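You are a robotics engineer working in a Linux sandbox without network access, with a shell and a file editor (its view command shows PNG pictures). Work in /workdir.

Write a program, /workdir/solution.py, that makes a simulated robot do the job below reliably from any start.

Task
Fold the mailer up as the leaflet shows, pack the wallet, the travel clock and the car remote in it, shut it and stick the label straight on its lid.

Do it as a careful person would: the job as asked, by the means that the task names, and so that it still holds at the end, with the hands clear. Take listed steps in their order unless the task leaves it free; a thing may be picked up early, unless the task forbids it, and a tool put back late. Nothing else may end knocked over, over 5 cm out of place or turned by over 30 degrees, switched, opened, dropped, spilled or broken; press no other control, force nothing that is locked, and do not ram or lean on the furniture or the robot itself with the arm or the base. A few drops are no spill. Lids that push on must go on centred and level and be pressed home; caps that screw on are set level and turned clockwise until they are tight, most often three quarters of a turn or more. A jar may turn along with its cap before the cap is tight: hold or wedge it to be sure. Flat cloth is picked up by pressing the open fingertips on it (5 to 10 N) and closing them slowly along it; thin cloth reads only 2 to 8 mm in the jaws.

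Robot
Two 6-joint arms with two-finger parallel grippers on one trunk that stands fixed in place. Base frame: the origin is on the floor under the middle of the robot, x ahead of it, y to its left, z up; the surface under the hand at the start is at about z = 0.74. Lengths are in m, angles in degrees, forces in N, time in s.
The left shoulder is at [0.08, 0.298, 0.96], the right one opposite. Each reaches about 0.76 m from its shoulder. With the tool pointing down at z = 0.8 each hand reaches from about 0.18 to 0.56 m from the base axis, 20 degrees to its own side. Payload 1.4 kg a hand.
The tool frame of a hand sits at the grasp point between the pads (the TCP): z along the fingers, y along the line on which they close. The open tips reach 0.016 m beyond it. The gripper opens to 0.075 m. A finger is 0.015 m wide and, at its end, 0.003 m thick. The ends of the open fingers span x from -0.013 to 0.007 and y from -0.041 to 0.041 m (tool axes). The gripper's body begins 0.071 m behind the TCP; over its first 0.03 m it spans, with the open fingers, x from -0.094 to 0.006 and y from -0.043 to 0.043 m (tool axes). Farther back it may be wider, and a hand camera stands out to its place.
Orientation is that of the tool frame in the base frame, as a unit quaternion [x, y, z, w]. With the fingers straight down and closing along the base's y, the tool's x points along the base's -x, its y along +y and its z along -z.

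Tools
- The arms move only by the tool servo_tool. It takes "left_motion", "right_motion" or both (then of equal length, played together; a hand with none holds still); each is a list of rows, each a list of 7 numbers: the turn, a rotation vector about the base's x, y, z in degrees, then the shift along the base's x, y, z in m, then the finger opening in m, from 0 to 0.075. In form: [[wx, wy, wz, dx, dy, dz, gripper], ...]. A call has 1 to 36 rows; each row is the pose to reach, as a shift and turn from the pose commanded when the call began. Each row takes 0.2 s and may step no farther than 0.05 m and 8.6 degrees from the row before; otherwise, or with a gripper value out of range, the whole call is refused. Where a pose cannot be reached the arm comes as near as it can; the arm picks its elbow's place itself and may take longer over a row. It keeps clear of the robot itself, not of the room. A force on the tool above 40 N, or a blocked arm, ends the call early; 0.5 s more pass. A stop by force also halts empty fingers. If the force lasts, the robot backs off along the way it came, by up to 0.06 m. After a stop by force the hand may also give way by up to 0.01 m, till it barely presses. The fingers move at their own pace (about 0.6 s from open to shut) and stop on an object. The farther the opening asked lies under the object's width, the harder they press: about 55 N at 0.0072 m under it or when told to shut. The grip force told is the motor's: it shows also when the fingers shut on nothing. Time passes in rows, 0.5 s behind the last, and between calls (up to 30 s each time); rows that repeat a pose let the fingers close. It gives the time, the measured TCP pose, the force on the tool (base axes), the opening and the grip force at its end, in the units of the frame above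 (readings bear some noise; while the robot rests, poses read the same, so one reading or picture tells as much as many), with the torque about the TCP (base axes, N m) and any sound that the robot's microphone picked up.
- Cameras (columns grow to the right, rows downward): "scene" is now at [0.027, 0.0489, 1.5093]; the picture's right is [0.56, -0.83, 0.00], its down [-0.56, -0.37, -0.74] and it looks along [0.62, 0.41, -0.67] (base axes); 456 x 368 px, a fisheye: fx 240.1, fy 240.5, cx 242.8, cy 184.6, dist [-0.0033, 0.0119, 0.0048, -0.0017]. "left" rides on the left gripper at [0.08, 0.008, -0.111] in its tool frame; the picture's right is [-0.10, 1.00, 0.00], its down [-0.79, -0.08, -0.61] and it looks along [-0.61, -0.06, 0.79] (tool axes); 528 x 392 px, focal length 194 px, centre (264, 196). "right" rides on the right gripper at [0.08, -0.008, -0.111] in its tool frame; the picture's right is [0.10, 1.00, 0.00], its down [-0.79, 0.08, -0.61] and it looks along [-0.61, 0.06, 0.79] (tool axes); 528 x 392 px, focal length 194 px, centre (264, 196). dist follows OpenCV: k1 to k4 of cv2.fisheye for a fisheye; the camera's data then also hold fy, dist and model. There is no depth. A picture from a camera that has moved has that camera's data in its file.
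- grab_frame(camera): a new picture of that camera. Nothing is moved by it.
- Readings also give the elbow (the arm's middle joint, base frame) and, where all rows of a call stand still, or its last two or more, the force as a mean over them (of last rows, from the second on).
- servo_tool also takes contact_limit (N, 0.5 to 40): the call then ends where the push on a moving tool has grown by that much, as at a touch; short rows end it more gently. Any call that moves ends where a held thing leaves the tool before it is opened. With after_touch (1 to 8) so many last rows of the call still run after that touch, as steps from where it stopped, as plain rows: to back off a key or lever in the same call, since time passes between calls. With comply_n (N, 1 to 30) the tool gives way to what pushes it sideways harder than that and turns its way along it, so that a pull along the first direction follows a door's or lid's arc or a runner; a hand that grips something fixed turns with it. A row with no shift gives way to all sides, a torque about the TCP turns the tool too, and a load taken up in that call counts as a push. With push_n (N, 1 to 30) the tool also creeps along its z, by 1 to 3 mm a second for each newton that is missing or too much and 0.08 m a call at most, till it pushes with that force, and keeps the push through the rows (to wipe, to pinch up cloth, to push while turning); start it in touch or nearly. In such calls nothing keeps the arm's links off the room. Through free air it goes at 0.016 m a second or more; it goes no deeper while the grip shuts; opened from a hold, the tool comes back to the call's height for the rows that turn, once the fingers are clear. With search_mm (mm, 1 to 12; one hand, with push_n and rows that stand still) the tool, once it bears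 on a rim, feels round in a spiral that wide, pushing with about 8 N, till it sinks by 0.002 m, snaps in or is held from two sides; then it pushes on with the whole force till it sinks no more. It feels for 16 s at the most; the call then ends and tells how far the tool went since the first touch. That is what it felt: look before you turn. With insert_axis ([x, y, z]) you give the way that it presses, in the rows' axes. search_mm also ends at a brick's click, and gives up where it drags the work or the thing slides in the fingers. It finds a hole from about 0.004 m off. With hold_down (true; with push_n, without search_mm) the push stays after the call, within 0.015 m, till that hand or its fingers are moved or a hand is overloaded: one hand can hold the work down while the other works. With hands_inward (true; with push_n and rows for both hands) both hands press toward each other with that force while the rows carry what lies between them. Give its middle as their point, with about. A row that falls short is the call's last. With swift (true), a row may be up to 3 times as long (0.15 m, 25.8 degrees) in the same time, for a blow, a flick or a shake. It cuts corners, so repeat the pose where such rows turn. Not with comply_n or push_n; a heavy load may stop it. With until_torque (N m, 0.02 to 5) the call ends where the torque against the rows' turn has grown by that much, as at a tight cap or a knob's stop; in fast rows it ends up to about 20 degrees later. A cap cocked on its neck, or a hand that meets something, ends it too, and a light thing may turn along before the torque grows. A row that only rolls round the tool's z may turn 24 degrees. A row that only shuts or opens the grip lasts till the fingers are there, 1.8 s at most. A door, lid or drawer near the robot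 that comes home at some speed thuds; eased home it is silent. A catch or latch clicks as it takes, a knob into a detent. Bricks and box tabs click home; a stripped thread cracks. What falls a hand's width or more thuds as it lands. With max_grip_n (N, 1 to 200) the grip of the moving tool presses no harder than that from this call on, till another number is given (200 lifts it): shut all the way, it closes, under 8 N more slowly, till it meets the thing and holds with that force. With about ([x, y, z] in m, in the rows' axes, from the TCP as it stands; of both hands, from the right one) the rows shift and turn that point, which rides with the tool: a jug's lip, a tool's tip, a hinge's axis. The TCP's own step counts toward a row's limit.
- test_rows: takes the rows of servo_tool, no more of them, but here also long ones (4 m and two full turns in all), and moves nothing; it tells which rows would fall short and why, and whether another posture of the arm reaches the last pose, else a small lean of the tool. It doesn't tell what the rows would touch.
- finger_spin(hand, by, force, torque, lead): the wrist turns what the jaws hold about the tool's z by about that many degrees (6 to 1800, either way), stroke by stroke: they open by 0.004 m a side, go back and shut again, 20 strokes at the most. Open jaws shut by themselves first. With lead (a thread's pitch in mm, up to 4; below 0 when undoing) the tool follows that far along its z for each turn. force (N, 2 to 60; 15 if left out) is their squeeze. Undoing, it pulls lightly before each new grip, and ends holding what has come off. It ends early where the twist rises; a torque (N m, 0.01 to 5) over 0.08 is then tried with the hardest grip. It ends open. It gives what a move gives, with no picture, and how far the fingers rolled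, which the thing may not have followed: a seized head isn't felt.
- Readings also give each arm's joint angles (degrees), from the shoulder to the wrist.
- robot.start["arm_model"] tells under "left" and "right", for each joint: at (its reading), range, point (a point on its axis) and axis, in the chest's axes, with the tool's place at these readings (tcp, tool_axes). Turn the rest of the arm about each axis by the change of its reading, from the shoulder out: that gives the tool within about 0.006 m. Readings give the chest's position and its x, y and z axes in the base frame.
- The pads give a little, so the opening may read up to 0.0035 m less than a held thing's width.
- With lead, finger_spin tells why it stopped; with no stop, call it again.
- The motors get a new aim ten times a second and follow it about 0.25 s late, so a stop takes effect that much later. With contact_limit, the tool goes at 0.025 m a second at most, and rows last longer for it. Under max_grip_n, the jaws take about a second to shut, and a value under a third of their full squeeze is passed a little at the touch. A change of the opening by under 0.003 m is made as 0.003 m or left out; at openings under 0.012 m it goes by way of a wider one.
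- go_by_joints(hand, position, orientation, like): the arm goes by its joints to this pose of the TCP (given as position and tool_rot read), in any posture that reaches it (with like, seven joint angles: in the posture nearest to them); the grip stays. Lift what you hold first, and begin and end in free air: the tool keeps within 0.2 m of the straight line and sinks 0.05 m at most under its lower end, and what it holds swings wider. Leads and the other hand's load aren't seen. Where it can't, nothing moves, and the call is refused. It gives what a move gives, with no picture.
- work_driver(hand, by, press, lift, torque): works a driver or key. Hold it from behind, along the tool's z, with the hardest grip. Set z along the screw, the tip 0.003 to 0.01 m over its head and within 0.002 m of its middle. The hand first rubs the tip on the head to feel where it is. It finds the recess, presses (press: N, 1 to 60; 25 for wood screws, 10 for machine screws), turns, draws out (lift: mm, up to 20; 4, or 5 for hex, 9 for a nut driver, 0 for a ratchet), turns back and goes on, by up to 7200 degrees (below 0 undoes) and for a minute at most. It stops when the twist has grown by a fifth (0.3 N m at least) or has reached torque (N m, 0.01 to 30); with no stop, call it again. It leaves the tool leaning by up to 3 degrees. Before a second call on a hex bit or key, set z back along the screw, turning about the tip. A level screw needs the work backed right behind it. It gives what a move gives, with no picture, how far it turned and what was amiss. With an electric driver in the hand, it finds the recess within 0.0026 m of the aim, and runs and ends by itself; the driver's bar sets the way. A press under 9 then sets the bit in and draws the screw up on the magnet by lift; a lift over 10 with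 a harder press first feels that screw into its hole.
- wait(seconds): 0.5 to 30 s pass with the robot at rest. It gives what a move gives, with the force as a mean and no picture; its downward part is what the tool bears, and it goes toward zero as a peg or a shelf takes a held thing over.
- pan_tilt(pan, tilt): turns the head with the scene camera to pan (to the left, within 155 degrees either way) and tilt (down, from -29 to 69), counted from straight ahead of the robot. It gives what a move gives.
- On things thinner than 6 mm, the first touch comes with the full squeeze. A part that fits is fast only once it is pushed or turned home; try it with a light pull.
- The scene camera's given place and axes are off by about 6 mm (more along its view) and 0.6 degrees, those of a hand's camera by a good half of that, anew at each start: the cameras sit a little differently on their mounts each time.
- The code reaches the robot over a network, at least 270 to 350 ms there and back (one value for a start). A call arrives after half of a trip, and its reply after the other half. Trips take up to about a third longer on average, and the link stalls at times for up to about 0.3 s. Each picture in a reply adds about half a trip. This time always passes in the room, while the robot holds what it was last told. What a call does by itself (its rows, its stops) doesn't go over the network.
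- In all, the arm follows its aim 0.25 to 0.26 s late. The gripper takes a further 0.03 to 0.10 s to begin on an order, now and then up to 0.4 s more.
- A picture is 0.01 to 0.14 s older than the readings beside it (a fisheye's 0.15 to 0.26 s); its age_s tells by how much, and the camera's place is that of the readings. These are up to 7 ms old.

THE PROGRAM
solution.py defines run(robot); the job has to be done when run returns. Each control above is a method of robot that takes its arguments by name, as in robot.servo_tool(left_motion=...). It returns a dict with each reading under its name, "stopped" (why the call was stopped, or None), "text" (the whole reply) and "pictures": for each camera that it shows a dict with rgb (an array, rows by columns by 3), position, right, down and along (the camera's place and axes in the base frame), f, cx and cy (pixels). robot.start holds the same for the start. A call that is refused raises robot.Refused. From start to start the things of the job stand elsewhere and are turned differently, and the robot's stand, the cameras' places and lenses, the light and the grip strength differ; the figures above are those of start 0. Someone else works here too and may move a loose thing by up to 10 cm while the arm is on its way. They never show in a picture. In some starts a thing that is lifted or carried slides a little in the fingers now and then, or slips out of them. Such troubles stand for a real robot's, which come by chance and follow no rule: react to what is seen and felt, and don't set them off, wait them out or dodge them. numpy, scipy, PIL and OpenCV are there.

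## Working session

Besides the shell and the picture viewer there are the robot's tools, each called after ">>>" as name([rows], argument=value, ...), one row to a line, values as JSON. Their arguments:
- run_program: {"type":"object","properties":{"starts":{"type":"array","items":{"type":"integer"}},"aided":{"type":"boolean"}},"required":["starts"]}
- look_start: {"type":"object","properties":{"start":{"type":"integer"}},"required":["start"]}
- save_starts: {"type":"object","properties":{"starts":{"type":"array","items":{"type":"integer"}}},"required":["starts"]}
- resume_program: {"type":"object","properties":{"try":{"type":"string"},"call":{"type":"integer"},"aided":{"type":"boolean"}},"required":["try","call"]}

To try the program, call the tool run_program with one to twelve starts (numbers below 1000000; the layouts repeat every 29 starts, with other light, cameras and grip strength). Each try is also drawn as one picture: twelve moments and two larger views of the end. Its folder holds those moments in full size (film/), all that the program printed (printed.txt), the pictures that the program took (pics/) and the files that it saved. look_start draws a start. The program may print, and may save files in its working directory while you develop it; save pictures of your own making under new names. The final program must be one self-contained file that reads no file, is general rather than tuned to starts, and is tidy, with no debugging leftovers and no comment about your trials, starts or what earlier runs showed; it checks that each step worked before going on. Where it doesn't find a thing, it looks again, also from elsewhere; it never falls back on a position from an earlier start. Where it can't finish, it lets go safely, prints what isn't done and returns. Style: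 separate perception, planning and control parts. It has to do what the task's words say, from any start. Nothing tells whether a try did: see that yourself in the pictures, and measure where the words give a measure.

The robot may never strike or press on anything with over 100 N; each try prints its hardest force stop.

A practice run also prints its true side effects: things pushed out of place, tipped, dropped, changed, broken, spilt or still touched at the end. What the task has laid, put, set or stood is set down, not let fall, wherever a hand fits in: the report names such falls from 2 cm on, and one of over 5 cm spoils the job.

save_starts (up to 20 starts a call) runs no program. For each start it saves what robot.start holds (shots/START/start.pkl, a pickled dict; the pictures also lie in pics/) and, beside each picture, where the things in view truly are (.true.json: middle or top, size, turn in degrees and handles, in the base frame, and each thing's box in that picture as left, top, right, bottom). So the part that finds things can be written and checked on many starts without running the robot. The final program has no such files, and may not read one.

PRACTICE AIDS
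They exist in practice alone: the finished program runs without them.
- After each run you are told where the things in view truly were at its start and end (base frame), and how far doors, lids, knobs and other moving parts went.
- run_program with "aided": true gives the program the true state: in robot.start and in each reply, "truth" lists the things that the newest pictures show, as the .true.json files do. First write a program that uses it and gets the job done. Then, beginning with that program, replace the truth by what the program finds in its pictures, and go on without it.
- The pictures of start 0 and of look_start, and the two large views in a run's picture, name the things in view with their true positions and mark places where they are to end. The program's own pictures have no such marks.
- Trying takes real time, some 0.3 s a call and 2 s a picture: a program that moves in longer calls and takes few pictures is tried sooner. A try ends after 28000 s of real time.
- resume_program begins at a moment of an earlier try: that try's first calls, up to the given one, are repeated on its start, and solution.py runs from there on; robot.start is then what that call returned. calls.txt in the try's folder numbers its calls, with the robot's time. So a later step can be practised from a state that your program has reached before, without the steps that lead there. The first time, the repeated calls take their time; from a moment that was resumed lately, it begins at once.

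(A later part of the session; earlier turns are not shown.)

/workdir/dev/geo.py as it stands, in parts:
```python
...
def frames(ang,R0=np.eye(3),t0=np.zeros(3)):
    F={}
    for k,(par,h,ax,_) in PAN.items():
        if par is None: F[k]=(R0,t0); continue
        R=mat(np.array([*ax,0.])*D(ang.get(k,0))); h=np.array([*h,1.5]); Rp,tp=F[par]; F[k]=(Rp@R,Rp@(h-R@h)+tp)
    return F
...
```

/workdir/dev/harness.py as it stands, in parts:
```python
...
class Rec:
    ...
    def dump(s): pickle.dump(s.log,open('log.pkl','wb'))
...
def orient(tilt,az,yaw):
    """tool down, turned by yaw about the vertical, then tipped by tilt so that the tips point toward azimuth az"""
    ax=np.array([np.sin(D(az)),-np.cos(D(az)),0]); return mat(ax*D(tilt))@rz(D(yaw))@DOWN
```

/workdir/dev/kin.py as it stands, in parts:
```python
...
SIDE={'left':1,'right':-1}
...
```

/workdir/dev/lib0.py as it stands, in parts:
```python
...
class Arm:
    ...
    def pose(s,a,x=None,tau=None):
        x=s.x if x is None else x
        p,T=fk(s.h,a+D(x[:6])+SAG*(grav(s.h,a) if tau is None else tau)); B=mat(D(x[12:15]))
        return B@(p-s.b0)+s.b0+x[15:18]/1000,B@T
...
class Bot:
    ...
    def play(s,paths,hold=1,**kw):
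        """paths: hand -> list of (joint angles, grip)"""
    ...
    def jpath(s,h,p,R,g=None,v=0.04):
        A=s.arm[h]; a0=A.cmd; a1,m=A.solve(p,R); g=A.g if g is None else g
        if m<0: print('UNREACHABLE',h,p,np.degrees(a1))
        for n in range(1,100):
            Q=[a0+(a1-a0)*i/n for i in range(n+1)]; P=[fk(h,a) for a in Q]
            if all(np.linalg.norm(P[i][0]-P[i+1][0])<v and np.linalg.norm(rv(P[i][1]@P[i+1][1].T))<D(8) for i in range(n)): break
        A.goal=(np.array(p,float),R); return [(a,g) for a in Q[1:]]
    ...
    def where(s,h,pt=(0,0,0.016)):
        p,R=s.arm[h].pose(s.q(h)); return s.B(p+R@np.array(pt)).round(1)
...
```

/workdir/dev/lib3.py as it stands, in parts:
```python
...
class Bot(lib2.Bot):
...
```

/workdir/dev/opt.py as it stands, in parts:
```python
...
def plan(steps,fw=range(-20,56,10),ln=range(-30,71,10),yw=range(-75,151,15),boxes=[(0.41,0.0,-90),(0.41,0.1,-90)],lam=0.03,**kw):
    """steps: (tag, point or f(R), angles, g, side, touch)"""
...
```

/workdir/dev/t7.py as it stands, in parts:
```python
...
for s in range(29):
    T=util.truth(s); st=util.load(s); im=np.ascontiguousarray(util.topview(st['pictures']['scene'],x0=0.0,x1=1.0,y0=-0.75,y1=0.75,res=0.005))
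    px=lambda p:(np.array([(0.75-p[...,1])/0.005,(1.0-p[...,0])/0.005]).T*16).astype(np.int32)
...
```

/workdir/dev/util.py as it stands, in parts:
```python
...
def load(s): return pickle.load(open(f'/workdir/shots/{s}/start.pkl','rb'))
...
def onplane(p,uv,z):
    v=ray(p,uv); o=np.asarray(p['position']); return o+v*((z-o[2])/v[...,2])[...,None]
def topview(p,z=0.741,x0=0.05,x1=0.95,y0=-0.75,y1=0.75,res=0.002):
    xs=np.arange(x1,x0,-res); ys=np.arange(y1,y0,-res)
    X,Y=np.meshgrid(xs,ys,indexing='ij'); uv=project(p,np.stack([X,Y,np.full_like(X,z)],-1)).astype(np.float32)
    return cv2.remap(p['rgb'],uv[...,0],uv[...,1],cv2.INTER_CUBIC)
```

View /workdir/runs/059_start11/film.png

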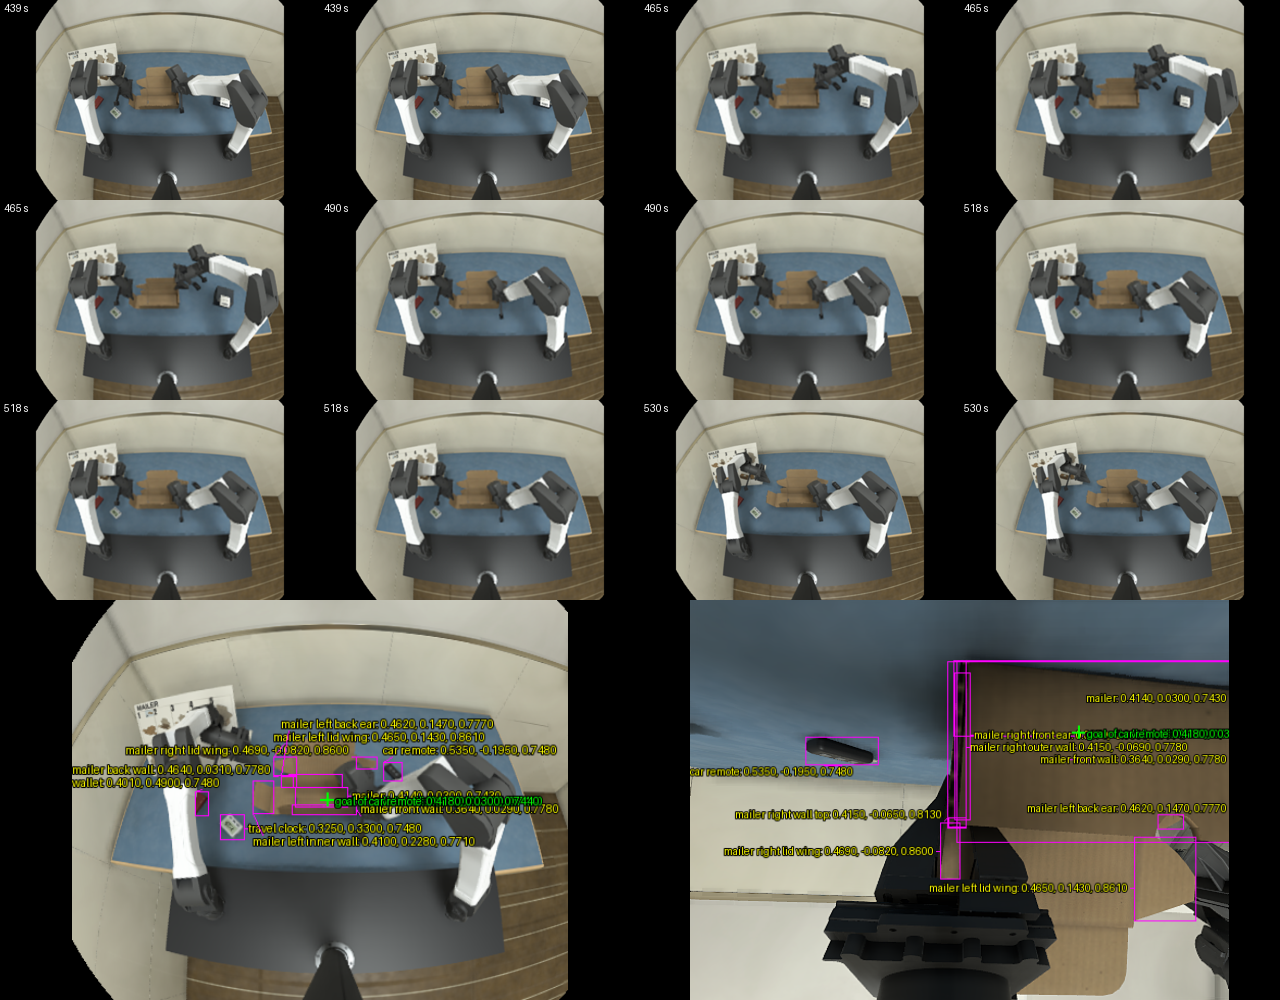

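```bash
cd /workdir; cat dev/t7.py; python3 dev/t7.py; python3 - <<'EOF'
import sys; sys.path.insert(0,'dev')
from util import *
ims=[]
for s in range(29):
    p=load(s)['pictures']['scene']; im=p['rgb'][:300].copy(); im=cv2.resize(im,(342,225),interpolation=cv2.INTER_AREA); cv2.putText(im,str(s),(5,20),0,0.7,(255,0,0),2); ims.append(im)
ims.append(ims[0]*0)
cv2.imwrite('v/a.png',np.vstack([np.hstack(ims[i:i+5]) for i in range(0,30,5)])[...,::-1])
EOF
```

```text
import sys; sys.path.insert(0,'/workdir/dev')
from lib1 import *; from view import *; import util
ims=[]
for s in range(29):
    T=util.truth(s); st=util.load(s); im=np.ascontiguousarray(util.topview(st['pictures']['scene'],x0=0.0,x1=1.0,y0=-0.75,y1=0.75,res=0.005))
    px=lambda p:(np.array([(0.75-p[...,1])/0.005,(1.0-p[...,0])/0.005]).T*16).astype(np.int32)
    o=[]
    for n,sz,col in (('wallet',(92,56),(255,0,0)),('travel clock',(72,50),(0,255,0)),('car remote',(78,34),(255,255,255)),('label feeder',(120,118),(255,0,255)),('label',(62,70),(255,255,0))):
        if n in T:
            t=T[n]; P=np.array([[1,1,0],[1,-1,0],[-1,-1,0],[-1,1,0]])*[sz[0]/2000,sz[1]/2000,0]@rz(D(t['yaw'])).T+t['centre']; cv2.polylines(im,[px(P)],True,col,1,cv2.LINE_AA,4); o.append('%s %.2f %.2f %4d'%(n.split()[-1][:3],*t['centre'][:2],t['yaw']))
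    t=T['mailer']; H=np.array([p for p in ff.HALF if p]); H=np.r_[H,H[::-1]*[-1,1]]; P=np.c_[H/1000,np.zeros(len(H))]@rz(D(t['yaw'])).T+t['centre']; cv2.polylines(im,[px(P)],True,(255,160,0),1,cv2.LINE_AA,4)
    cv2.line(im,(0,172),(300,172),(0,255,255)); cv2.line(im,(0,120),(300,120),(90,90,90)); cv2.line(im,(150,0),(150,200),(90,90,90))
    ims.append(im); print(s,'box %.2f %.2f %4d'%(*t['centre'][:2],t['yaw']),*o,sep=' | ')
sheet(ims,'/workdir/v/a.png',5,1.2,list(range(29)))
print(T['label'],T['label feeder'],T.keys())
0 | box 0.41 0.15   22 | wal 0.37 0.54  -57 | clo 0.54 0.52  -55 | rem 0.41 -0.11   50 | fee 0.49 -0.23  -90 | lab 0.44 -0.23  -90
1 | box 0.45 0.01 -132 | wal 0.36 0.34   89 | clo 0.30 0.17   55 | rem 0.41 -0.28   38 | lab 0.35 -0.43  -96
2 | box 0.38 -0.07  -39 | wal 0.31 0.39   -1 | clo 0.52 0.28    6 | rem 0.26 -0.52  117 | fee 0.51 -0.44  -96 | lab 0.46 -0.44  -96
3 | box 0.45 -0.03  -96 | wal 0.26 0.14  173 | clo 0.27 0.35  132 | rem 0.36 -0.31  -38 | fee 0.37 -0.48 -105 | lab 0.33 -0.47 -105
4 | box 0.42 0.05  -88 | wal 0.52 0.45  -65 | clo 0.35 0.42   59 | rem 0.62 -0.16 -148 | lab 0.57 -0.28 -111
5 | box 0.32 0.00 -100 | wal 0.36 0.36  103 | clo 0.50 0.35  -82 | rem 0.57 -0.24   64 | fee 0.44 -0.43  -80 | lab 0.39 -0.44  -80
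6 | box 0.42 0.17   79 | wal 0.37 0.44  -65 | clo 0.53 0.55    0 | rem 0.35 -0.23 -124 | lab 0.58 -0.20 -108
7 | box 0.26 0.12 -111 | wal 0.24 0.49   13 | clo 0.44 0.46   -3 | rem 0.38 -0.25    9 | lab 0.51 -0.17  -53
8 | box 0.55 0.13  106 | wal 0.49 0.42  128 | clo 0.61 0.42 -116 | rem 0.49 -0.43  -71 | lab 0.65 -0.34  -76
9 | box 0.45 0.13 -113 | wal 0.49 0.51  -95 | rem 0.48 -0.15  127 | lab 0.70 -0.30  -85
10 | box 0.25 0.03  -95 | wal 0.55 0.19  -36 | clo 0.42 0.30   70 | rem 0.63 -0.19  124 | fee 0.46 -0.45  -55 | lab 0.42 -0.48  -55
11 | box 0.39 0.00  -81 | wal 0.40 0.49  153 | clo 0.33 0.33   50 | rem 0.54 -0.20   34 | fee 0.42 -0.37 -106 | lab 0.38 -0.35 -106
12 | box 0.39 0.19  -98 | wal 0.46 0.49  -46 | clo 0.61 0.61  142 | rem 0.65 -0.07 -148 | fee 0.57 -0.25  -95 | lab 0.52 -0.25  -95
13 | box 0.46 0.05  -88 | wal 0.49 0.46  -73 | clo 0.69 0.40 -104 | rem 0.73 -0.08    8 | fee 0.54 -0.33  -71 | lab 0.50 -0.34  -71
14 | box 0.24 -0.05  -95 | wal 0.43 0.17   71 | clo 0.52 0.32 -165 | rem 0.40 -0.30   11 | lab 0.52 -0.36  -98
15 | box 0.35 0.01  -93 | wal 0.24 0.21 -102 | clo 0.32 0.44 -124 | rem 0.22 -0.34   77 | lab 0.51 -0.27  -85
16 | box 0.41 0.09  -86 | wal 0.63 0.44   55 | clo 0.52 0.36  -49 | rem 0.75 -0.09  118 | lab 0.55 -0.31  -91
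17 | box 0.30 0.03  -88 | wal 0.48 0.28   39 | clo 0.34 0.45  133 | rem 0.38 -0.31 -167 | lab 0.54 -0.19 -105
18 | box 0.21 0.17  -82 | wal 0.34 0.56 -147 | clo 0.36 0.43  148 | rem 0.24 -0.20  115 | fee 0.43 -0.28  -89 | lab 0.38 -0.28  -89
19 | box 0.38 0.05  -81 | wal 0.55 0.34 -153 | clo 0.51 0.45  123 | rem 0.54 -0.14   -5 | fee 0.44 -0.33  -87 | lab 0.39 -0.33  -87
20 | box 0.43 0.17  -84 | wal 0.55 0.39   -3 | clo 0.63 0.58  -27 | rem 0.38 -0.13 -120 | lab 0.56 -0.14 -106
21 | box 0.47 0.10  -88 | wal 0.32 0.35  119 | clo 0.51 0.48  170 | rem 0.39 -0.24   50 | lab 0.57 -0.33  -94
22 | box 0.43 0.08 -119 | wal 0.29 0.39   62 | clo 0.41 0.42   62 | rem 0.27 -0.22  132 | lab 0.57 -0.32  -54
23 | box 0.38 0.20  -90 | wal 0.33 0.57    2 | clo 0.48 0.48   43 | rem 0.24 -0.16   33 | lab 0.47 -0.27  -67
24 | box 0.37 0.12 -120 | wal 0.51 0.49  130 | clo 0.59 0.37   86 | rem 0.57 -0.09   52 | lab 0.61 -0.21 -125
25 | box 0.50 0.10   -3 | wal 0.36 0.41   67 | clo 0.50 0.56  -80 | rem 0.46 -0.11   41 | fee 0.50 -0.39  -92 | lab 0.46 -0.39  -92
26 | box 0.46 0.09 -136 | wal 0.37 0.34   91 | clo 0.46 0.41  -40 | rem 0.38 -0.20  -41
27 | box 0.39 0.13 -117 | wal 0.44 0.48 -125 | clo 0.58 0.39  -90 | rem 0.66 -0.06 -139 | fee 0.63 -0.25 -101 | lab 0.58 -0.24 -101
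28 | box 0.34 0.06 -127 | wal 0.56 0.19  -97 | clo 0.41 0.38   45 | rem 0.40 -0.26 -104 | lab 0.54 -0.42 -120Traceback (most recent call last):
  File "/workdir/dev/t7.py", line 15, in <module>
    print(T['label'],T['label feeder'],T.keys())
                     ~^^^^^^^^^^^^^^^^
KeyError: 'label feeder'
```

View /workdir/v/a.png

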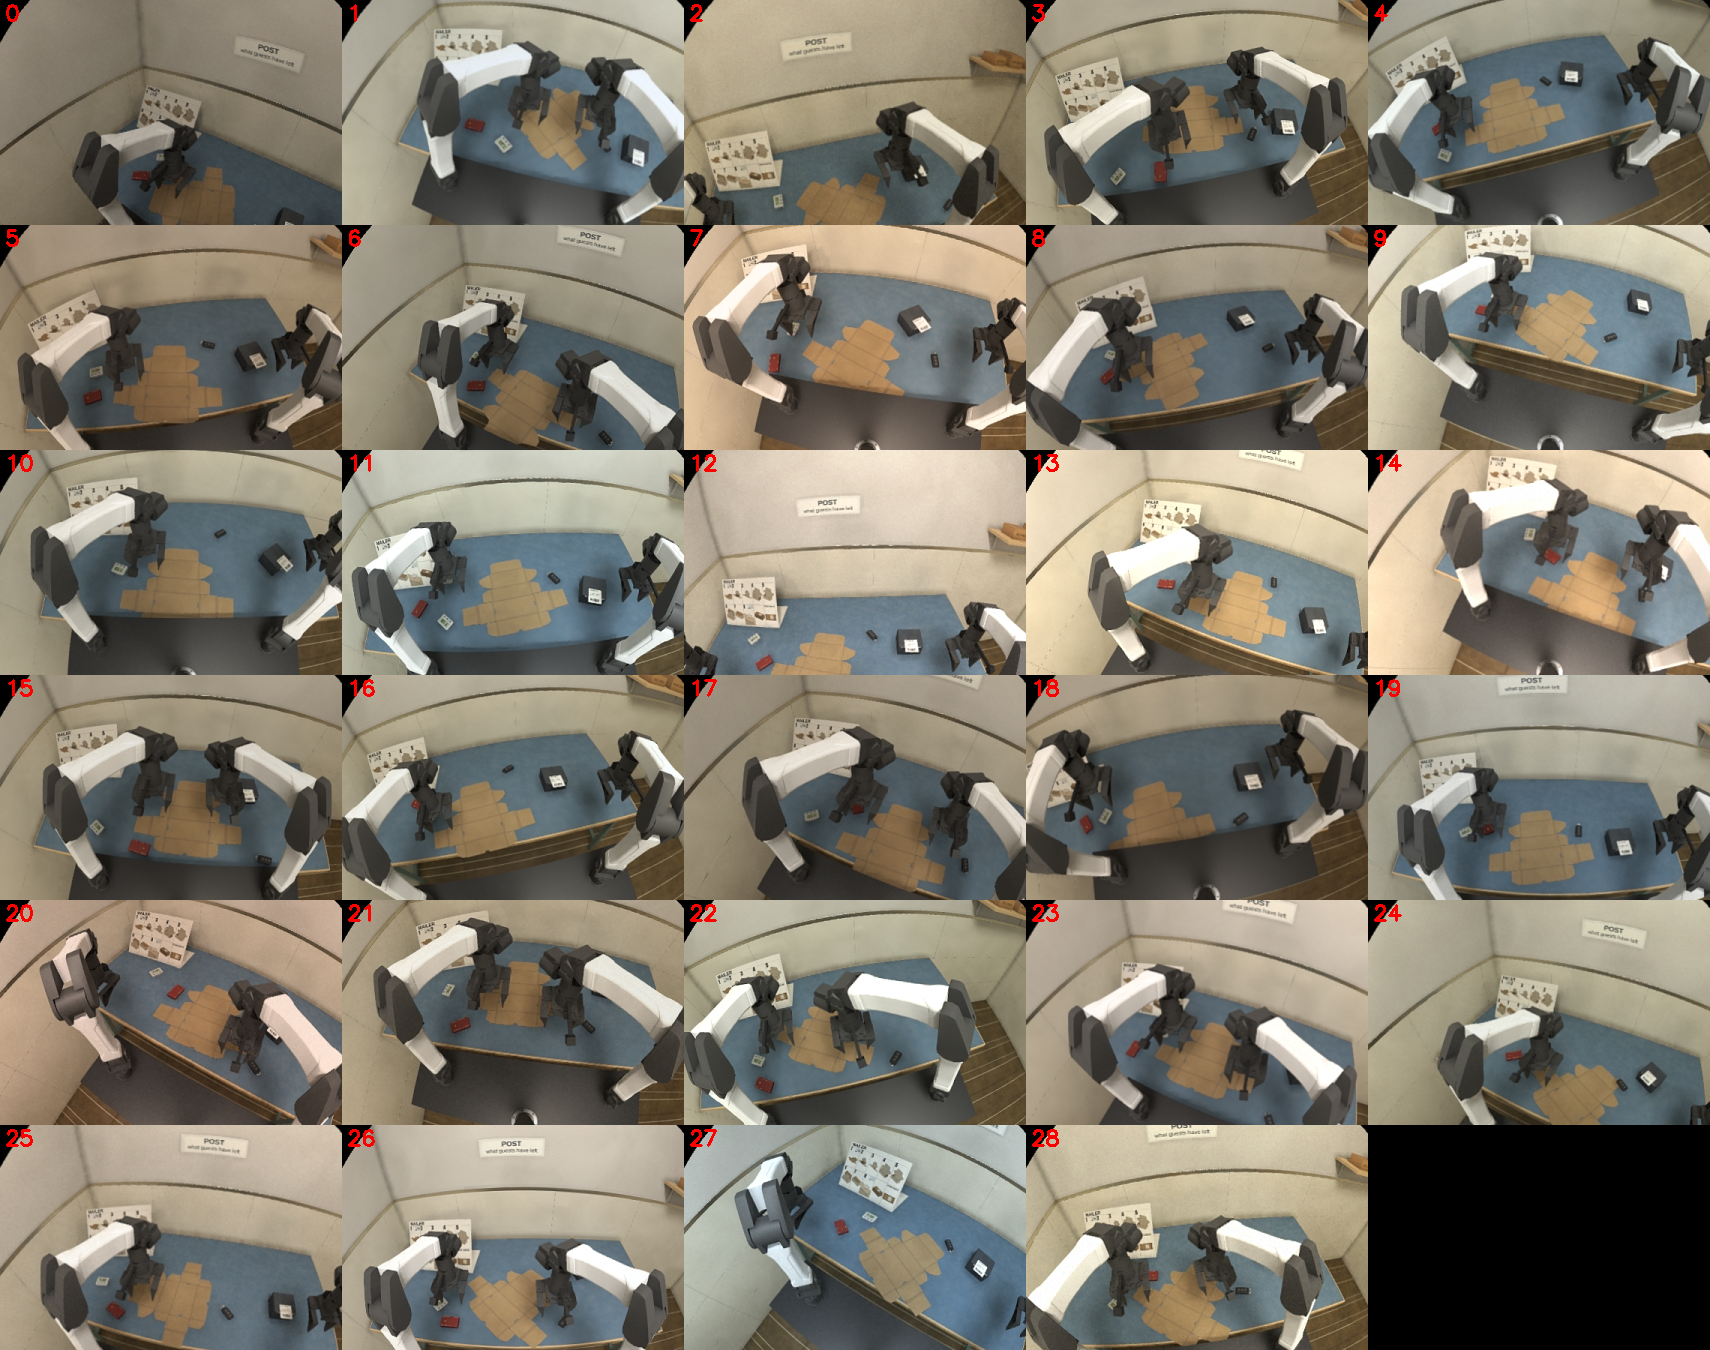

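```bash
cd /workdir; cp solution.py dev/s_left.py; cat runs/005_start11/solution.py; cat dev/flatfit.py; cat > solution.py <<'EOF'
import sys; sys.path.insert(0,'/workdir/dev')
from lib4 import *
def run(robot):
    b=Bot(robot)
    try:
        for h in SIDE: b.arm[h].cmd=b.q(h); b.arm[h].goal=b.arm[h].pose(b.arm[h].cmd)
        b.play({h:b.jpath(h,[0.2,0.5*SIDE[h],1.02],orient(0,0,40*SIDE[h])) for h in SIDE})
        for pan,tilt in((0,58),(35,45),(-35,45)):
            b.r.pan_tilt(pan=pan,tilt=tilt)
        b.r.grab_frame(camera='scene')
    finally: b.r.dump()
EOF
python3 - <<'EOF'
import sys; sys.path.insert(0,'dev')
from util import *
for s in range(29):
    st=load(s); print(s,st['left_position'],st['right_position'],st['left_tool_rot'],st['pictures']['scene']['position'])
EOF
```

```text
import sys; sys.path.insert(0,'/workdir/dev')
from lib0 import *
def run(robot):
    b=Bot(robot)
    try:
        for h in SIDE: b.anchor(h,[0.25,0.45*SIDE[h],1.0],orient(0,0,30*SIDE[h]))
        b.last=b.r.pan_tilt(pan=0,tilt=62)
        b.calibrate([0.388,0.004,D(-80.7)]); b.save('cal')
        # look at the right gripper with the left camera
        b.go('left',[0.36,0.12,0.93],orient(60,-90,-90))
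        for g in (0.075,0.0):
            for yaw in (0,45,90,135) if g else (0,90,135):
                R=orient(0,0,yaw); b.go('right',np.array([0.36,-0.08,0.84])+R@[0.044,0,0],R,g); b.pic('left')
        b.pic('right')
    finally: b.r.dump()
import numpy as np, cv2
from scipy.ndimage import map_coordinates
from scipy.optimize import least_squares
from kin import *
from util import *
def mat(v): return Rot.from_rotvec(v).as_matrix()
def rv(R): return Rot.from_matrix(R).as_rotvec()
HALF=[(12,-120.7),(95,-120.7),None,(97,-118.7),(115.6,-117.2),(140.6,-102.5),(140.6,-57),None,(145,-50.9),(170,-50.9),None,(173,-46.7),(246.2,-43.6),(246.2,-12),None,(246.2,12),(246.2,43.6),(173,46.7),None,(170,50.9),(145,50.9),None,(140.6,57),(140.6,102.5),(115.6,117.2),None,(110,128.2),(120,134.2),(130.3,142.2),(140.6,152.3),(149.6,163.5),(149.6,186.9),(90,208.2),None,(83,218),(83,258),None,(62,280.5),(0,280.5)]
def samples(half=HALF,step=4):
    P=[];N=[]
    for a,b in zip(half,half[1:]):
        if a is None or b is None: continue
        a=np.array(a,float);b=np.array(b,float);L=np.linalg.norm(b-a);n=max(1,int(L/step)); t=(b-a)/L
        for i in range(n):
            p=a+(b-a)*(i+.5)/n
            for s in (1,-1): P.append([s*p[0],p[1],3]); N.append([s*t[1],-t[0],0])
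    return np.array(P)/1000,np.array(N)
def proj(R,o,K,P):
    X=(P-o)@R; z=np.maximum(X[:,2],1e-3); x=X[:,:2]/z[:,None]; r2=(x**2).sum(1,keepdims=True)
    return K[0]*x*(1+K[3]*r2)+K[1:3]
def edges(rgb,R,o,K,P,N,rad):
    f=rgb.astype(np.float32); g=cv2.GaussianBlur(f[...,0]-0.6*f[...,2],(0,0),0.7); ch=cv2.GaussianBlur(np.log((f[...,0]+5)/(f[...,2]+5)),(0,0),1.0)
    T=np.cross(N,[0,0,1]); u=proj(R,o,K,P); t=proj(R,o,K,P+T*1e-4)-u; n=np.stack([t[:,1],-t[:,0]],1); n/=np.linalg.norm(n,axis=1,keepdims=True)+1e-12
    n*=np.sign(((proj(R,o,K,P+N*1e-4)-u)*n).sum(1))[:,None]
    s=np.arange(-rad-4,rad+4.01,0.5); Q=u[:,None]+n[:,None]*s[None,:,None]
    G=map_coordinates(g,[Q[...,1],Q[...,0]],order=1,cval=np.nan); C=map_coordinates(ch,[Q[...,1],Q[...,0]],order=1,cval=np.nan)
    d=G[:,6:-10]-G[:,10:-6]; ok=(C[:,:-16]>0.25)&(C[:,16:]<-0.12)
    d=np.nan_to_num(d); sc=np.where(ok,d,0); k=np.clip(sc.argmax(1),1,d.shape[1]-2); i=np.arange(len(P))
    a,b,c=d[i,k-1],d[i,k],d[i,k+1]; off=s[8:-8][k]+0.5*np.clip(0.5*(a-c)/np.minimum(a-2*b+c,-1e-6),-1,1)
    good=(sc[i,k]>8)&(((P-o)@R)[:,2]>0.02)
    return good,u+n*off[:,None],n
def fitpose(rgb,R,o,K,P,N,rads=(25,15,8,4,3,2)):
    for rad in rads:
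        good,q,n=edges(rgb,R,o,K,P,N,rad)
        def res(x): return np.r_[((proj(mat(x[:3])@R,o+x[3:],K,P[good])-q[good])*n[good]).sum(1),x*3]
        x=least_squares(res,np.zeros(6),loss='cauchy',f_scale=rad/5).x; r=res(x)[:-6]
        R=mat(x[:3])@R; o=o+x[3:]
    return R,o,good,q,n,r
0 [0.281, 0.2765, 0.9556] [0.3056, -0.3813, 0.9519] [0.0, 1.0, -0.003, -0.001] [0.027  0.0489 1.5093]
1 [0.3242, 0.0792, 0.9558] [0.3066, -0.1298, 0.9884] [0.002, 1.0, 0.001, 0.001] [0.0155 0.0153 1.4788]
2 [0.2884, 0.4219, 0.9543] [0.3206, -0.2294, 1.0202] [-0.001, 1.0, 0.006, 0.0] [ 0.038  -0.0264  1.5097]
3 [0.2668, 0.0552, 0.9547] [0.3247, -0.2239, 0.9554] [0.0, 1.0, 0.007, -0.004] [ 0.0175 -0.0137  1.4802]
4 [0.3281, 0.2179, 0.9552] [0.2877, -0.4286, 0.9543] [-0.001, 1.0, -0.003, -0.003] [ 0.012  -0.0162  1.4764]
5 [0.3145, 0.1128, 0.9559] [0.2647, -0.4635, 0.9549] [0.002, 1.0, -0.005, 0.004] [ 0.0249 -0.0126  1.4869]
6 [0.3745, 0.3031, 0.9545] [0.2719, -0.0178, 0.9555] [0.0, 1.0, -0.002, -0.001] [0.0279 0.0325 1.4975]
7 [0.2833, 0.2741, 0.9992] [0.3051, -0.3818, 0.9523] [0.0, 1.0, -0.003, -0.001] [0.0116 0.0096 1.4749]
8 [0.2954, 0.1536, 1.0195] [0.2782, -0.4393, 0.9529] [0.001, 1.0, -0.002, -0.003] [ 0.0239 -0.0138  1.4861]
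9 [0.3016, 0.254, 0.9554] [0.2969, -0.4113, 0.9522] [-0.001, 1.0, -0.002, -0.002] [0.01   0.015  1.4747]
10 [0.3105, 0.1204, 0.9558] [0.32, -0.5313, 0.9556] [0.001, 1.0, -0.002, -0.001] [1.3400e-02 5.0000e-04 1.4757e+00]
11 [0.3637, 0.2244, 0.9554] [0.2761, -0.4418, 0.9545] [0.0, 1.0, -0.003, -0.002] [ 0.0252 -0.0054  1.4863]
12 [0.1858, 0.5271, 1.026] [0.3081, -0.3773, 0.9518] [-0.001, 1.0, 0.006, -0.002] [ 0.0454 -0.0046  1.5173]
13 [0.2894, 0.1659, 0.9973] [0.2856, -0.4311, 0.9542] [0.0, 1.0, -0.002, -0.002] [0.026  0.0288 1.4935]
14 [0.3095, 0.1226, 0.9556] [0.2947, -0.1578, 0.9995] [0.002, 1.0, -0.002, -0.002] [0.0084 0.0204 1.4747]
15 [0.3107, 0.1201, 0.9775] [0.3173, -0.1052, 0.9556] [0.002, 1.0, -0.003, -0.001] [0.022  0.0062 1.4832]
16 [0.3332, 0.2114, 0.9553] [0.2873, -0.4231, 0.9886] [-0.001, 1.0, -0.002, -0.002] [ 0.0227 -0.0157  1.4854]
17 [0.2858, 0.1728, 1.0064] [0.3199, -0.1004, 0.9559] [0.001, 1.0, 0.001, 0.0] [0.0203 0.0287 1.4873]
18 [0.2676, 0.2897, 1.026] [0.3146, -0.3544, 0.9495] [-0.001, 1.0, -0.002, -0.001] [ 0.0112 -0.0094  1.4747]
19 [0.3698, 0.2243, 0.9546] [0.2822, -0.4312, 0.9768] [0.0, 1.0, -0.003, -0.003] [0.0341 0.0015 1.4967]
20 [0.1956, 0.5223, 0.9879] [0.2734, 0.001, 0.9545] [0.0, 1.0, 0.006, -0.002] [0.0108 0.034  1.4813]
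21 [0.2967, 0.1531, 0.9961] [0.2606, -0.0747, 0.9771] [-0.001, 1.0, -0.002, -0.002] [0.0116 0.0074 1.4747]
22 [0.3447, 0.1925, 0.9549] [0.2668, -0.0563, 0.9552] [0.0, 1.0, -0.006, 0.003] [ 0.019  -0.0182  1.4825]
23 [0.2869, 0.2706, 1.0061] [0.273, 0.0176, 0.9549] [0.0, 1.0, -0.002, -0.001] [0.026  0.0291 1.4935]
24 [0.3156, 0.2371, 0.9552] [0.2956, -0.406, 0.9495] [-0.001, 1.0, 0.003, -0.002] [0.0316 0.0362 1.5053]
25 [0.3302, 0.2157, 0.9883] [0.2936, -0.4118, 0.9845] [0.0, 1.0, -0.004, 0.0] [0.0361 0.016  1.502 ]
26 [0.3596, 0.2578, 0.9548] [0.3133, -0.1121, 0.9556] [-0.001, 1.0, 0.002, 0.003] [ 3.830e-02 -1.400e-03  1.503e+00]
27 [0.2105, 0.5129, 0.9987] [0.2977, -0.4031, 0.977] [-0.001, 1.0, 0.006, 0.0] [0.0094 0.0367 1.4816]
28 [0.2887, 0.1668, 1.0135] [0.3183, -0.1006, 0.9554] [0.002, 1.0, -0.001, -0.001] [ 0.0305 -0.0133  1.4935]
```

>>> run_program(starts=[0], aided=true)

```text
start 0: the program ran to its end; ended at 9 s after 5 calls; force stops 0; side effects: none; picture: runs/060_start0/film.png
truly, at the start (base frame, m): mailer middle [0.415, 0.146, 0.741], turned 22.0 degrees; wallet middle [0.37, 0.535, 0.748], turned -57.0 degrees; mailer inside top [0.414, 0.15, 0.743], turned 22.0 degrees; travel clock middle [0.541, 0.518, 0.748], turned -55.0 degrees; car remote middle [0.407, -0.11, 0.748], turned 50.0 degrees; label middle [0.441, -0.235, 0.815], turned -90.0 degrees; mailer left lid wing middle [0.249, 0.259, 0.741], turned to 0.0 degrees (shut 90.0, open 0.0); mailer lid middle [0.353, 0.302, 0.741], turned to -0.0 degrees (shut 90.0, open 0.0); mailer left back ear middle [0.276, 0.18, 0.741], turned to 0.0 degrees (shut 90.0, open 0.0); mailer tuck flap middle [0.324, 0.375, 0.741], turned to -0.0 degrees (shut 90.0, open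 0.0); mailer back wall middle [0.384, 0.225, 0.741], turned to -0.0 degrees (shut 90.0, open 0.0); mailer left outer wall middle [0.291, 0.096, 0.741], turned to -0.0 degrees (shut 90.0, open 0.0); mailer right lid wing middle [0.459, 0.342, 0.741], turned to 0.0 degrees (shut 90.0, open 0.0); mailer left wall top middle [0.254, 0.082, 0.741], turned to -0.0 degrees (shut 90.0, open 0.0); label feeder middle [0.489, -0.235, 0.777], turned -90.0 degrees; mailer right back ear middle [0.493, 0.266, 0.741], turned to 0.0 degrees (shut 90.0, open 0.0)
truly, at the end (base frame, m): mailer middle [0.415, 0.146, 0.741], turned 22.0 degrees; wallet middle [0.37, 0.535, 0.748], turned -57.0 degrees; mailer inside top [0.414, 0.15, 0.743], turned 22.0 degrees; travel clock middle [0.541, 0.518, 0.748], turned -55.0 degrees; car remote middle [0.407, -0.11, 0.748], turned 50.0 degrees; label middle [0.441, -0.235, 0.815], turned -90.0 degrees; mailer tuck flap middle [0.324, 0.375, 0.741], turned to -0.0 degrees (shut 90.0, open 0.0); mailer left lid wing middle [0.249, 0.259, 0.741], turned to 0.0 degrees (shut 90.0, open 0.0); mailer lid middle [0.353, 0.302, 0.741], turned to -0.0 degrees (shut 90.0, open 0.0); mailer right lid wing middle [0.459, 0.342, 0.741], turned to 0.0 degrees (shut 90.0, open 0.0); mailer left back ear middle [0.276, 0.18, 0.741], turned to 0.0 degrees (shut 90.0, open 0.0); mailer back wall middle [0.384, 0.225, 0.741], turned to -0.0 degrees (shut 90.0, open 0.0)
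truly, parts that move: mailer left lid wing turns from 90 (shut) to 0 (open) degrees: 0 at the start, 0 to 0 on the way, 0 at the end; mailer lid turns from 90 (shut) to 0 (open) degrees: -0 at the start, -0 to -0 on the way, -0 at the end; mailer left back ear turns from 90 (shut) to 0 (open) degrees: 0 at the start, 0 to 0 on the way, 0 at the end; mailer tuck flap turns from 90 (shut) to 0 (open) degrees: -0 at the start, -0 to -0 on the way, -0 at the end; mailer back wall turns from 90 (shut) to 0 (open) degrees: -0 at the start, -0 to -0 on the way, -0 at the end; mailer left outer wall turns from 90 (shut) to 0 (open) degrees: -0 at the start, -0 to -0 on the way, -0 at the end; mailer right lid wing turns from 90 (shut) to 0 (open) degrees: 0 at the start, 0 to 0 on the way, 0 at the end; mailer left wall top turns from 90 (shut) to 0 (open) degrees: -0 at the start, -0 to -0 on the way, -0 at the end
```

```bash
cd /workdir; python3 - <<'EOF'
import sys; sys.path.insert(0,'dev')
from util import *
L=pickle.load(open('runs/060_start0/log.pkl','rb'))
print([(n,list(r.get('pictures',{}))) for n,k,r in L])
ims=[load(s)['pictures']['scene']['rgb'] for s in (2,20,27)]+[L[-1][2]['pictures']['scene']['rgb']]
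ims=[cv2.resize(im,None,fx=2,fy=2,interpolation=cv2.INTER_CUBIC) for im in ims]
cv2.imwrite('v/a.png',np.vstack([np.hstack(ims[:2]),np.hstack(ims[2:])])[...,::-1])
EOF
```

```text
[('start', ['scene', 'right', 'left']), ('servo_tool', []), ('pan_tilt', []), ('pan_tilt', []), ('pan_tilt', []), ('grab_frame', ['scene'])]
```

View /workdir/v/a.png

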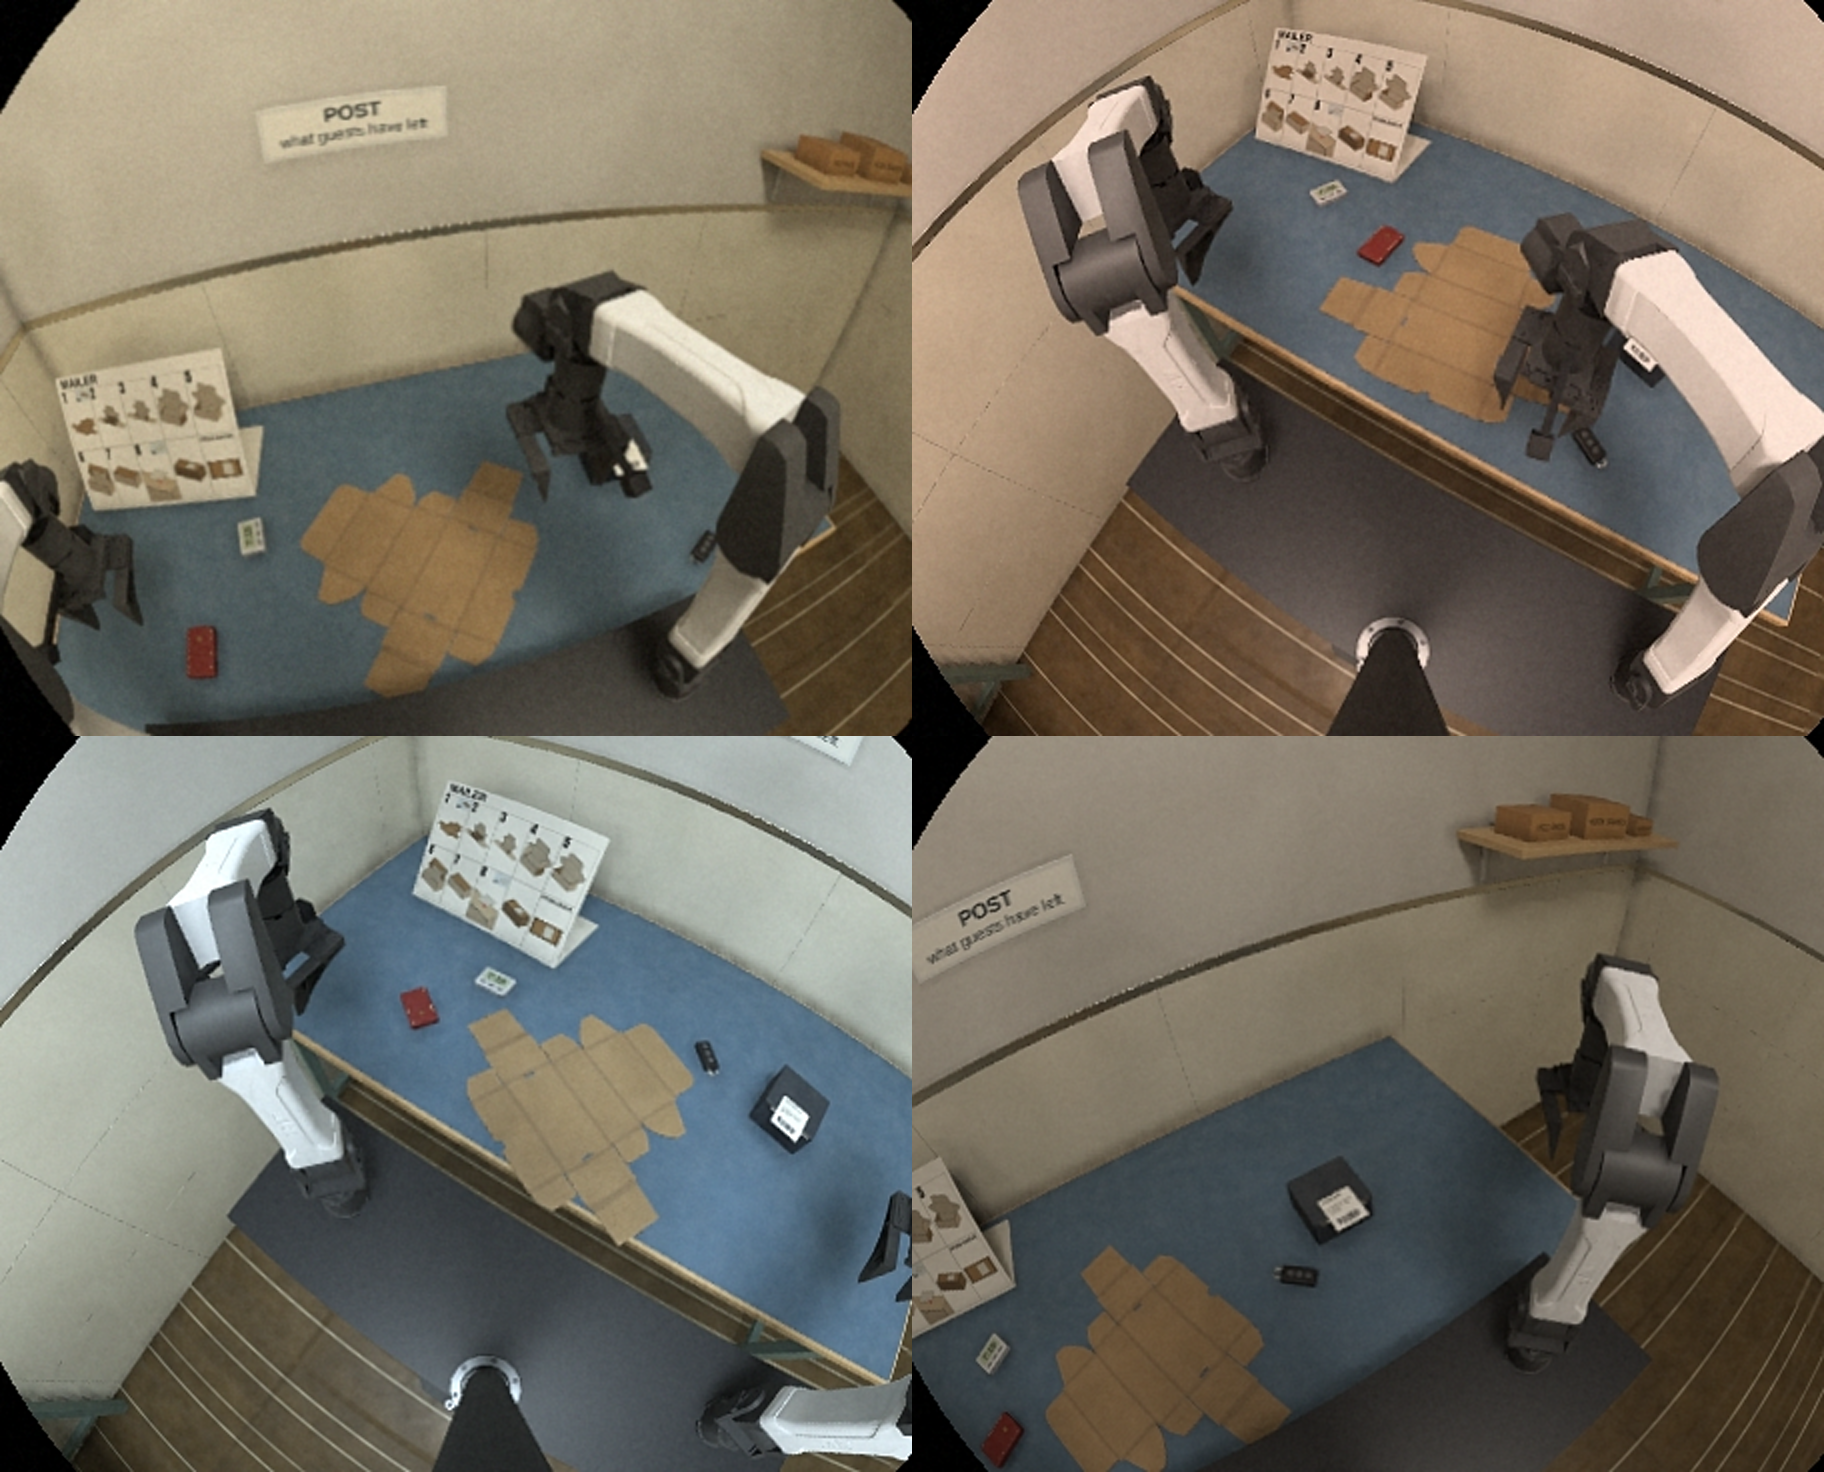

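```bash
cd /workdir; cat > dev/t14.py <<'EOF'
import sys; sys.path.insert(0,'/workdir/dev')
from util import *
from scipy.optimize import brentq
np.set_printoptions(suppress=True,precision=3,linewidth=200)
C={27:[(413,159),(555,231),(447,47),(609,102)],20:[(343,139),(481,181),(365,28),(516,53)],2:[(92,510),(255,497),(57,376),(220,349)]}
for s,c in C.items():
    p=load(s)['pictures']['scene']; uv=(np.array(c,float)+0.5)/2-0.5; B=onplane(p,uv[:2],0.74); d=B[0]-B[1]
    T=[onplane(p,uv[2+i],brentq(lambda z:(onplane(p,uv[2+i],z)-B[i])@d,0.74,1.2)) for i in range(2)]
    print(s,B[0],B[1],np.linalg.norm(d),np.degrees(np.arctan2(d[0],d[1])),*T)
for s in range(29):
    p=load(s)['pictures']['scene']; im=topview(p,0.74,0,1.2,-1,1,0.004).astype(float); m=(np.log((im[...,2]+5)/(im[...,0]+5))>0.12)&(im[...,1]>im[...,0]*1.08)
    m=cv2.morphologyEx(m.astype(np.uint8),cv2.MORPH_OPEN,np.ones((5,5))); n,l,st,_=cv2.connectedComponentsWithStats(m); m=l==1+st[1:,4].argmax()
    r=np.where(m.sum(1)>40)[0]; c=np.where(m.sum(0)>20)[0]; print(s,'x %.3f %.3f  y %.3f %.3f'%(1.2-r[-1]*.004,1.2-r[0]*.004,1-c[-1]*.004,1-c[0]*.004))
EOF
python3 dev/t14.py
```

```text
27 [0.723 0.729 0.74 ] [0.691 0.312 0.74 ] 0.4178324974147377 4.400972810022784 [0.871 0.717 0.994] [0.839 0.301 0.999]
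20 [0.742 0.92  0.74 ] [0.758 0.494 0.74 ] 0.4266975294416747 -2.125580240231041 [0.904 0.926 1.004] [0.918 0.5   1.008]
2 [0.672 0.705 0.74 ] [0.631 0.275 0.74 ] 0.43186511075600204 5.4514549690914205 [0.839 0.689 0.999] [0.781 0.261 1.003]
0 x 0.204 0.864  y -0.580 0.436
1 x 0.192 0.712  y -0.652 0.472
2 x 0.632 0.876  y -0.260 0.196
3 x 0.196 0.368  y -0.488 0.088
4 x 0.276 0.976  y -0.680 0.724
5 x 0.344 0.840  y -0.760 0.088
6 x 0.552 0.992  y -0.676 0.396Traceback (most recent call last):
  File "/workdir/dev/t14.py", line 13, in <module>
    r=np.where(m.sum(1)>40)[0]; c=np.where(m.sum(0)>20)[0]; print(s,'x %.3f %.3f  y %.3f %.3f'%(1.2-r[-1]*.004,1.2-r[0]*.004,1-c[-1]*.004,1-c[0]*.004))
                                                                                                    ~^^^^
IndexError: index -1 is out of bounds for axis 0 with size 0
```

```bash
cd /workdir; cat dev/opt.py dev/t13.py dev/dry.py
```

```text
"""choose hand orientations along a contact path (right hand, box frame)"""
from geo import *
import itertools, clear
def bo(*a): return rz(np.pi/2)@ori(*a)
def cloud(g):
    H=clear.handparts('right',g/1000); return np.concatenate([H['f+'][::1],H['f-'][::1],H['rail'][::3],H['motor'][::3],H['cam'][::3],clear.boxpts([-94,-43,-86],[8,43,-60],30)])
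def score(p,R,F,g,side,touch,boxes,P,near=9,cap=12,other=None,hand='right',extra=None):
    pt=np.array([0,side*g/2,16.]); s=1 if hand=='right' else -1; m=cap; why=''
    for bx in boxes:
        M=rz(D(bx[2])); a,mm=ik(hand,M@(p-R@pt)/1000+[bx[0],bx[1],0.74],M@R); v=min(np.degrees(mm)*1.5,(np.degrees(a[2])-18))
        if v<m: m,why=v,'ik'
    if m<-15: return m,why
    L=P-pt; Q=L@R.T+p; far=np.linalg.norm(L,axis=1)>near; w=np.minimum(1,np.linalg.norm(L,axis=1)/50)
    v=(Q[far,2]/w[far]).min()
    if v<m: m,why=v,'table'
    if m<-15: return m,why
    for bx in boxes:
        W=Q@rz(D(bx[2])).T/1000+[bx[0],bx[1],0.74]; v=np.maximum(W[:,0]-0.165,np.maximum(W[:,2]-0.89,0.8-W[:,2])).min()*1000
        if v<m: m,why=v,'plat'
    for k in F:
        d=pdist(F,k,Q); v=(d[far]/w[far]).min() if k in touch else (d/np.maximum(w,0.3)).min()
        if v<3: v=v-0.1*(d<4).sum()
        if v<m: m,why=v,k
    if extra:
        v=extra(Q,R)
        if v<m: m,why=v,'x'
    return m,why
def plan(steps,fw=range(-20,56,10),ln=range(-30,71,10),yw=range(-75,151,15),boxes=[(0.41,0.0,-90),(0.41,0.1,-90)],lam=0.03,**kw):
    """steps: (tag, point or f(R), angles, g, side, touch)"""
    G=list(itertools.product(fw,ln,yw)); Rs=np.array([bo(*v) for v in G]); S=[]
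    for tag,p,ang,g,side,touch in steps:
        F=frames(ang); P=cloud(g); S.append([score(p(R) if callable(p) else np.array(p,float),R,F,g,side,touch,boxes,P,**kw) for R in Rs])
    C=np.degrees(np.arccos(np.clip((np.einsum('aij,bij->ab',Rs,Rs)-1)/2,-1,1))); C=lam*C*(1+C/20)
    cost=lambda s: np.array([(12-v)**2/12 for v,_ in s]); V=cost(S[0]); back=[]
    for s in S[1:]:
        T=V[:,None]+C; back.append(T.argmin(0)); V=T.min(0)+cost(s)
    i=[V.argmin()]
    for bk in back[::-1]: i.insert(0,bk[i[0]])
    print('cost %.1f'%V.min(),' | '.join('%s %s %.0f%s'%(st[0],G[j],s[j][0],s[j][1]) for st,s,j in zip(steps,S,i)))
    return S,G
from opt import *
import sys
def st(k,a,r=35,v=30):
    ang=dict(fw=81,bw=79,liw=72,riw=50,rbe=88); ang['r'+k+'e']=a; Re,te=frames(ang)['r'+k+'e']; n=Re[:,2]
    return (a,lambda R: Re@[95+r,(49+v)*(1 if k=='b' else -1),-(abs(n@R[:,0])*6.5+abs(n@R[:,1])*3)]+te,ang,0,0,('r'+k+'e',))
k=sys.argv[1]
plan([st(k,a,r=40) for a in (0,20,40,60,85,110,130,150)])
import sys; sys.path.insert(0,'/workdir/dev'); sys.path.insert(0,'/workdir')
import lib3, solution
for box in eval(sys.argv[1]) if len(sys.argv)>1 else [(0.388,0.004,-81),(0.40,0.0,-90),(0.40,0.13,-90),(0.46,0.0,-90),(0.46,0.1,-90)]:
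    print(box); lib3.DRY[0]=box; solution.run(None)
```

```bash
cd /workdir/dev; cat > t15.py <<'EOF'
from opt import *
import sys
def st(k,a,r=35,v=30,w=79):
    ang=dict(fw=81,bw=w,liw=72,riw=50,rbe=88); ang['r'+k+'e']=a; Re,te=frames(ang)['r'+k+'e']; n=Re[:,2]
    return (a,lambda R: Re@[95+r,(49+v)*(1 if k=='b' else -1),-(abs(n@R[:,0])*6.5+abs(n@R[:,1])*3)]+te,ang,0,0,('r'+k+'e',))
for lmax,fmin,v in ((30,-10,42),(40,-10,42),(40,0,42),(50,0,36)):
    plan([st('b',a,r=40,v=v,w=w) for a,w in ((0,79),(20,79),(40,75),(60,70),(85,65),(110,62),(130,60),(150,60))],fw=range(fmin,51,10),ln=range(0,lmax+1,10),yw=range(-90,136,15),boxes=[(0.41,0.03,-90)])
EOF
time python3 t15.py
```

```text
cost 14.9 0 (40, 30, -45) 5rbe | 20 (40, 20, -45) 6rbe | 40 (30, 30, 0) 7rbe | 60 (40, 30, -15) 12 | 85 (40, 30, -15) 12 | 110 (40, 30, -15) 12 | 130 (40, 30, -15) 12 | 150 (40, 30, -15) 12rbe
cost 11.8 0 (-10, 40, -15) 3rbe | 20 (-10, 40, -30) 7rlw | 40 (0, 40, -45) 12riw | 60 (0, 40, -45) 10riw | 85 (10, 30, -60) 12 | 110 (10, 30, -60) 12 | 130 (20, 30, -75) 12 | 150 (20, 30, -75) 12rbe
cost 12.0 0 (40, 30, -45) 5rbe | 20 (40, 20, -45) 6rbe | 40 (40, 40, -15) 8rbe | 60 (40, 40, -15) 12 | 85 (40, 40, -15) 12 | 110 (40, 40, -15) 12 | 130 (40, 40, -15) 12 | 150 (40, 40, -15) 11rbe
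cost 13.0 0 (0, 50, 45) 3rlw | 20 (0, 50, 30) 8rlw | 40 (30, 40, 0) 8rlw | 60 (40, 40, -15) 12 | 85 (40, 40, -15) 12 | 110 (40, 40, -15) 12 | 130 (40, 40, -15) 12 | 150 (40, 40, -15) 11rbe
real	0m26.457s
user	0m26.277s
sys	0m0.052s
```

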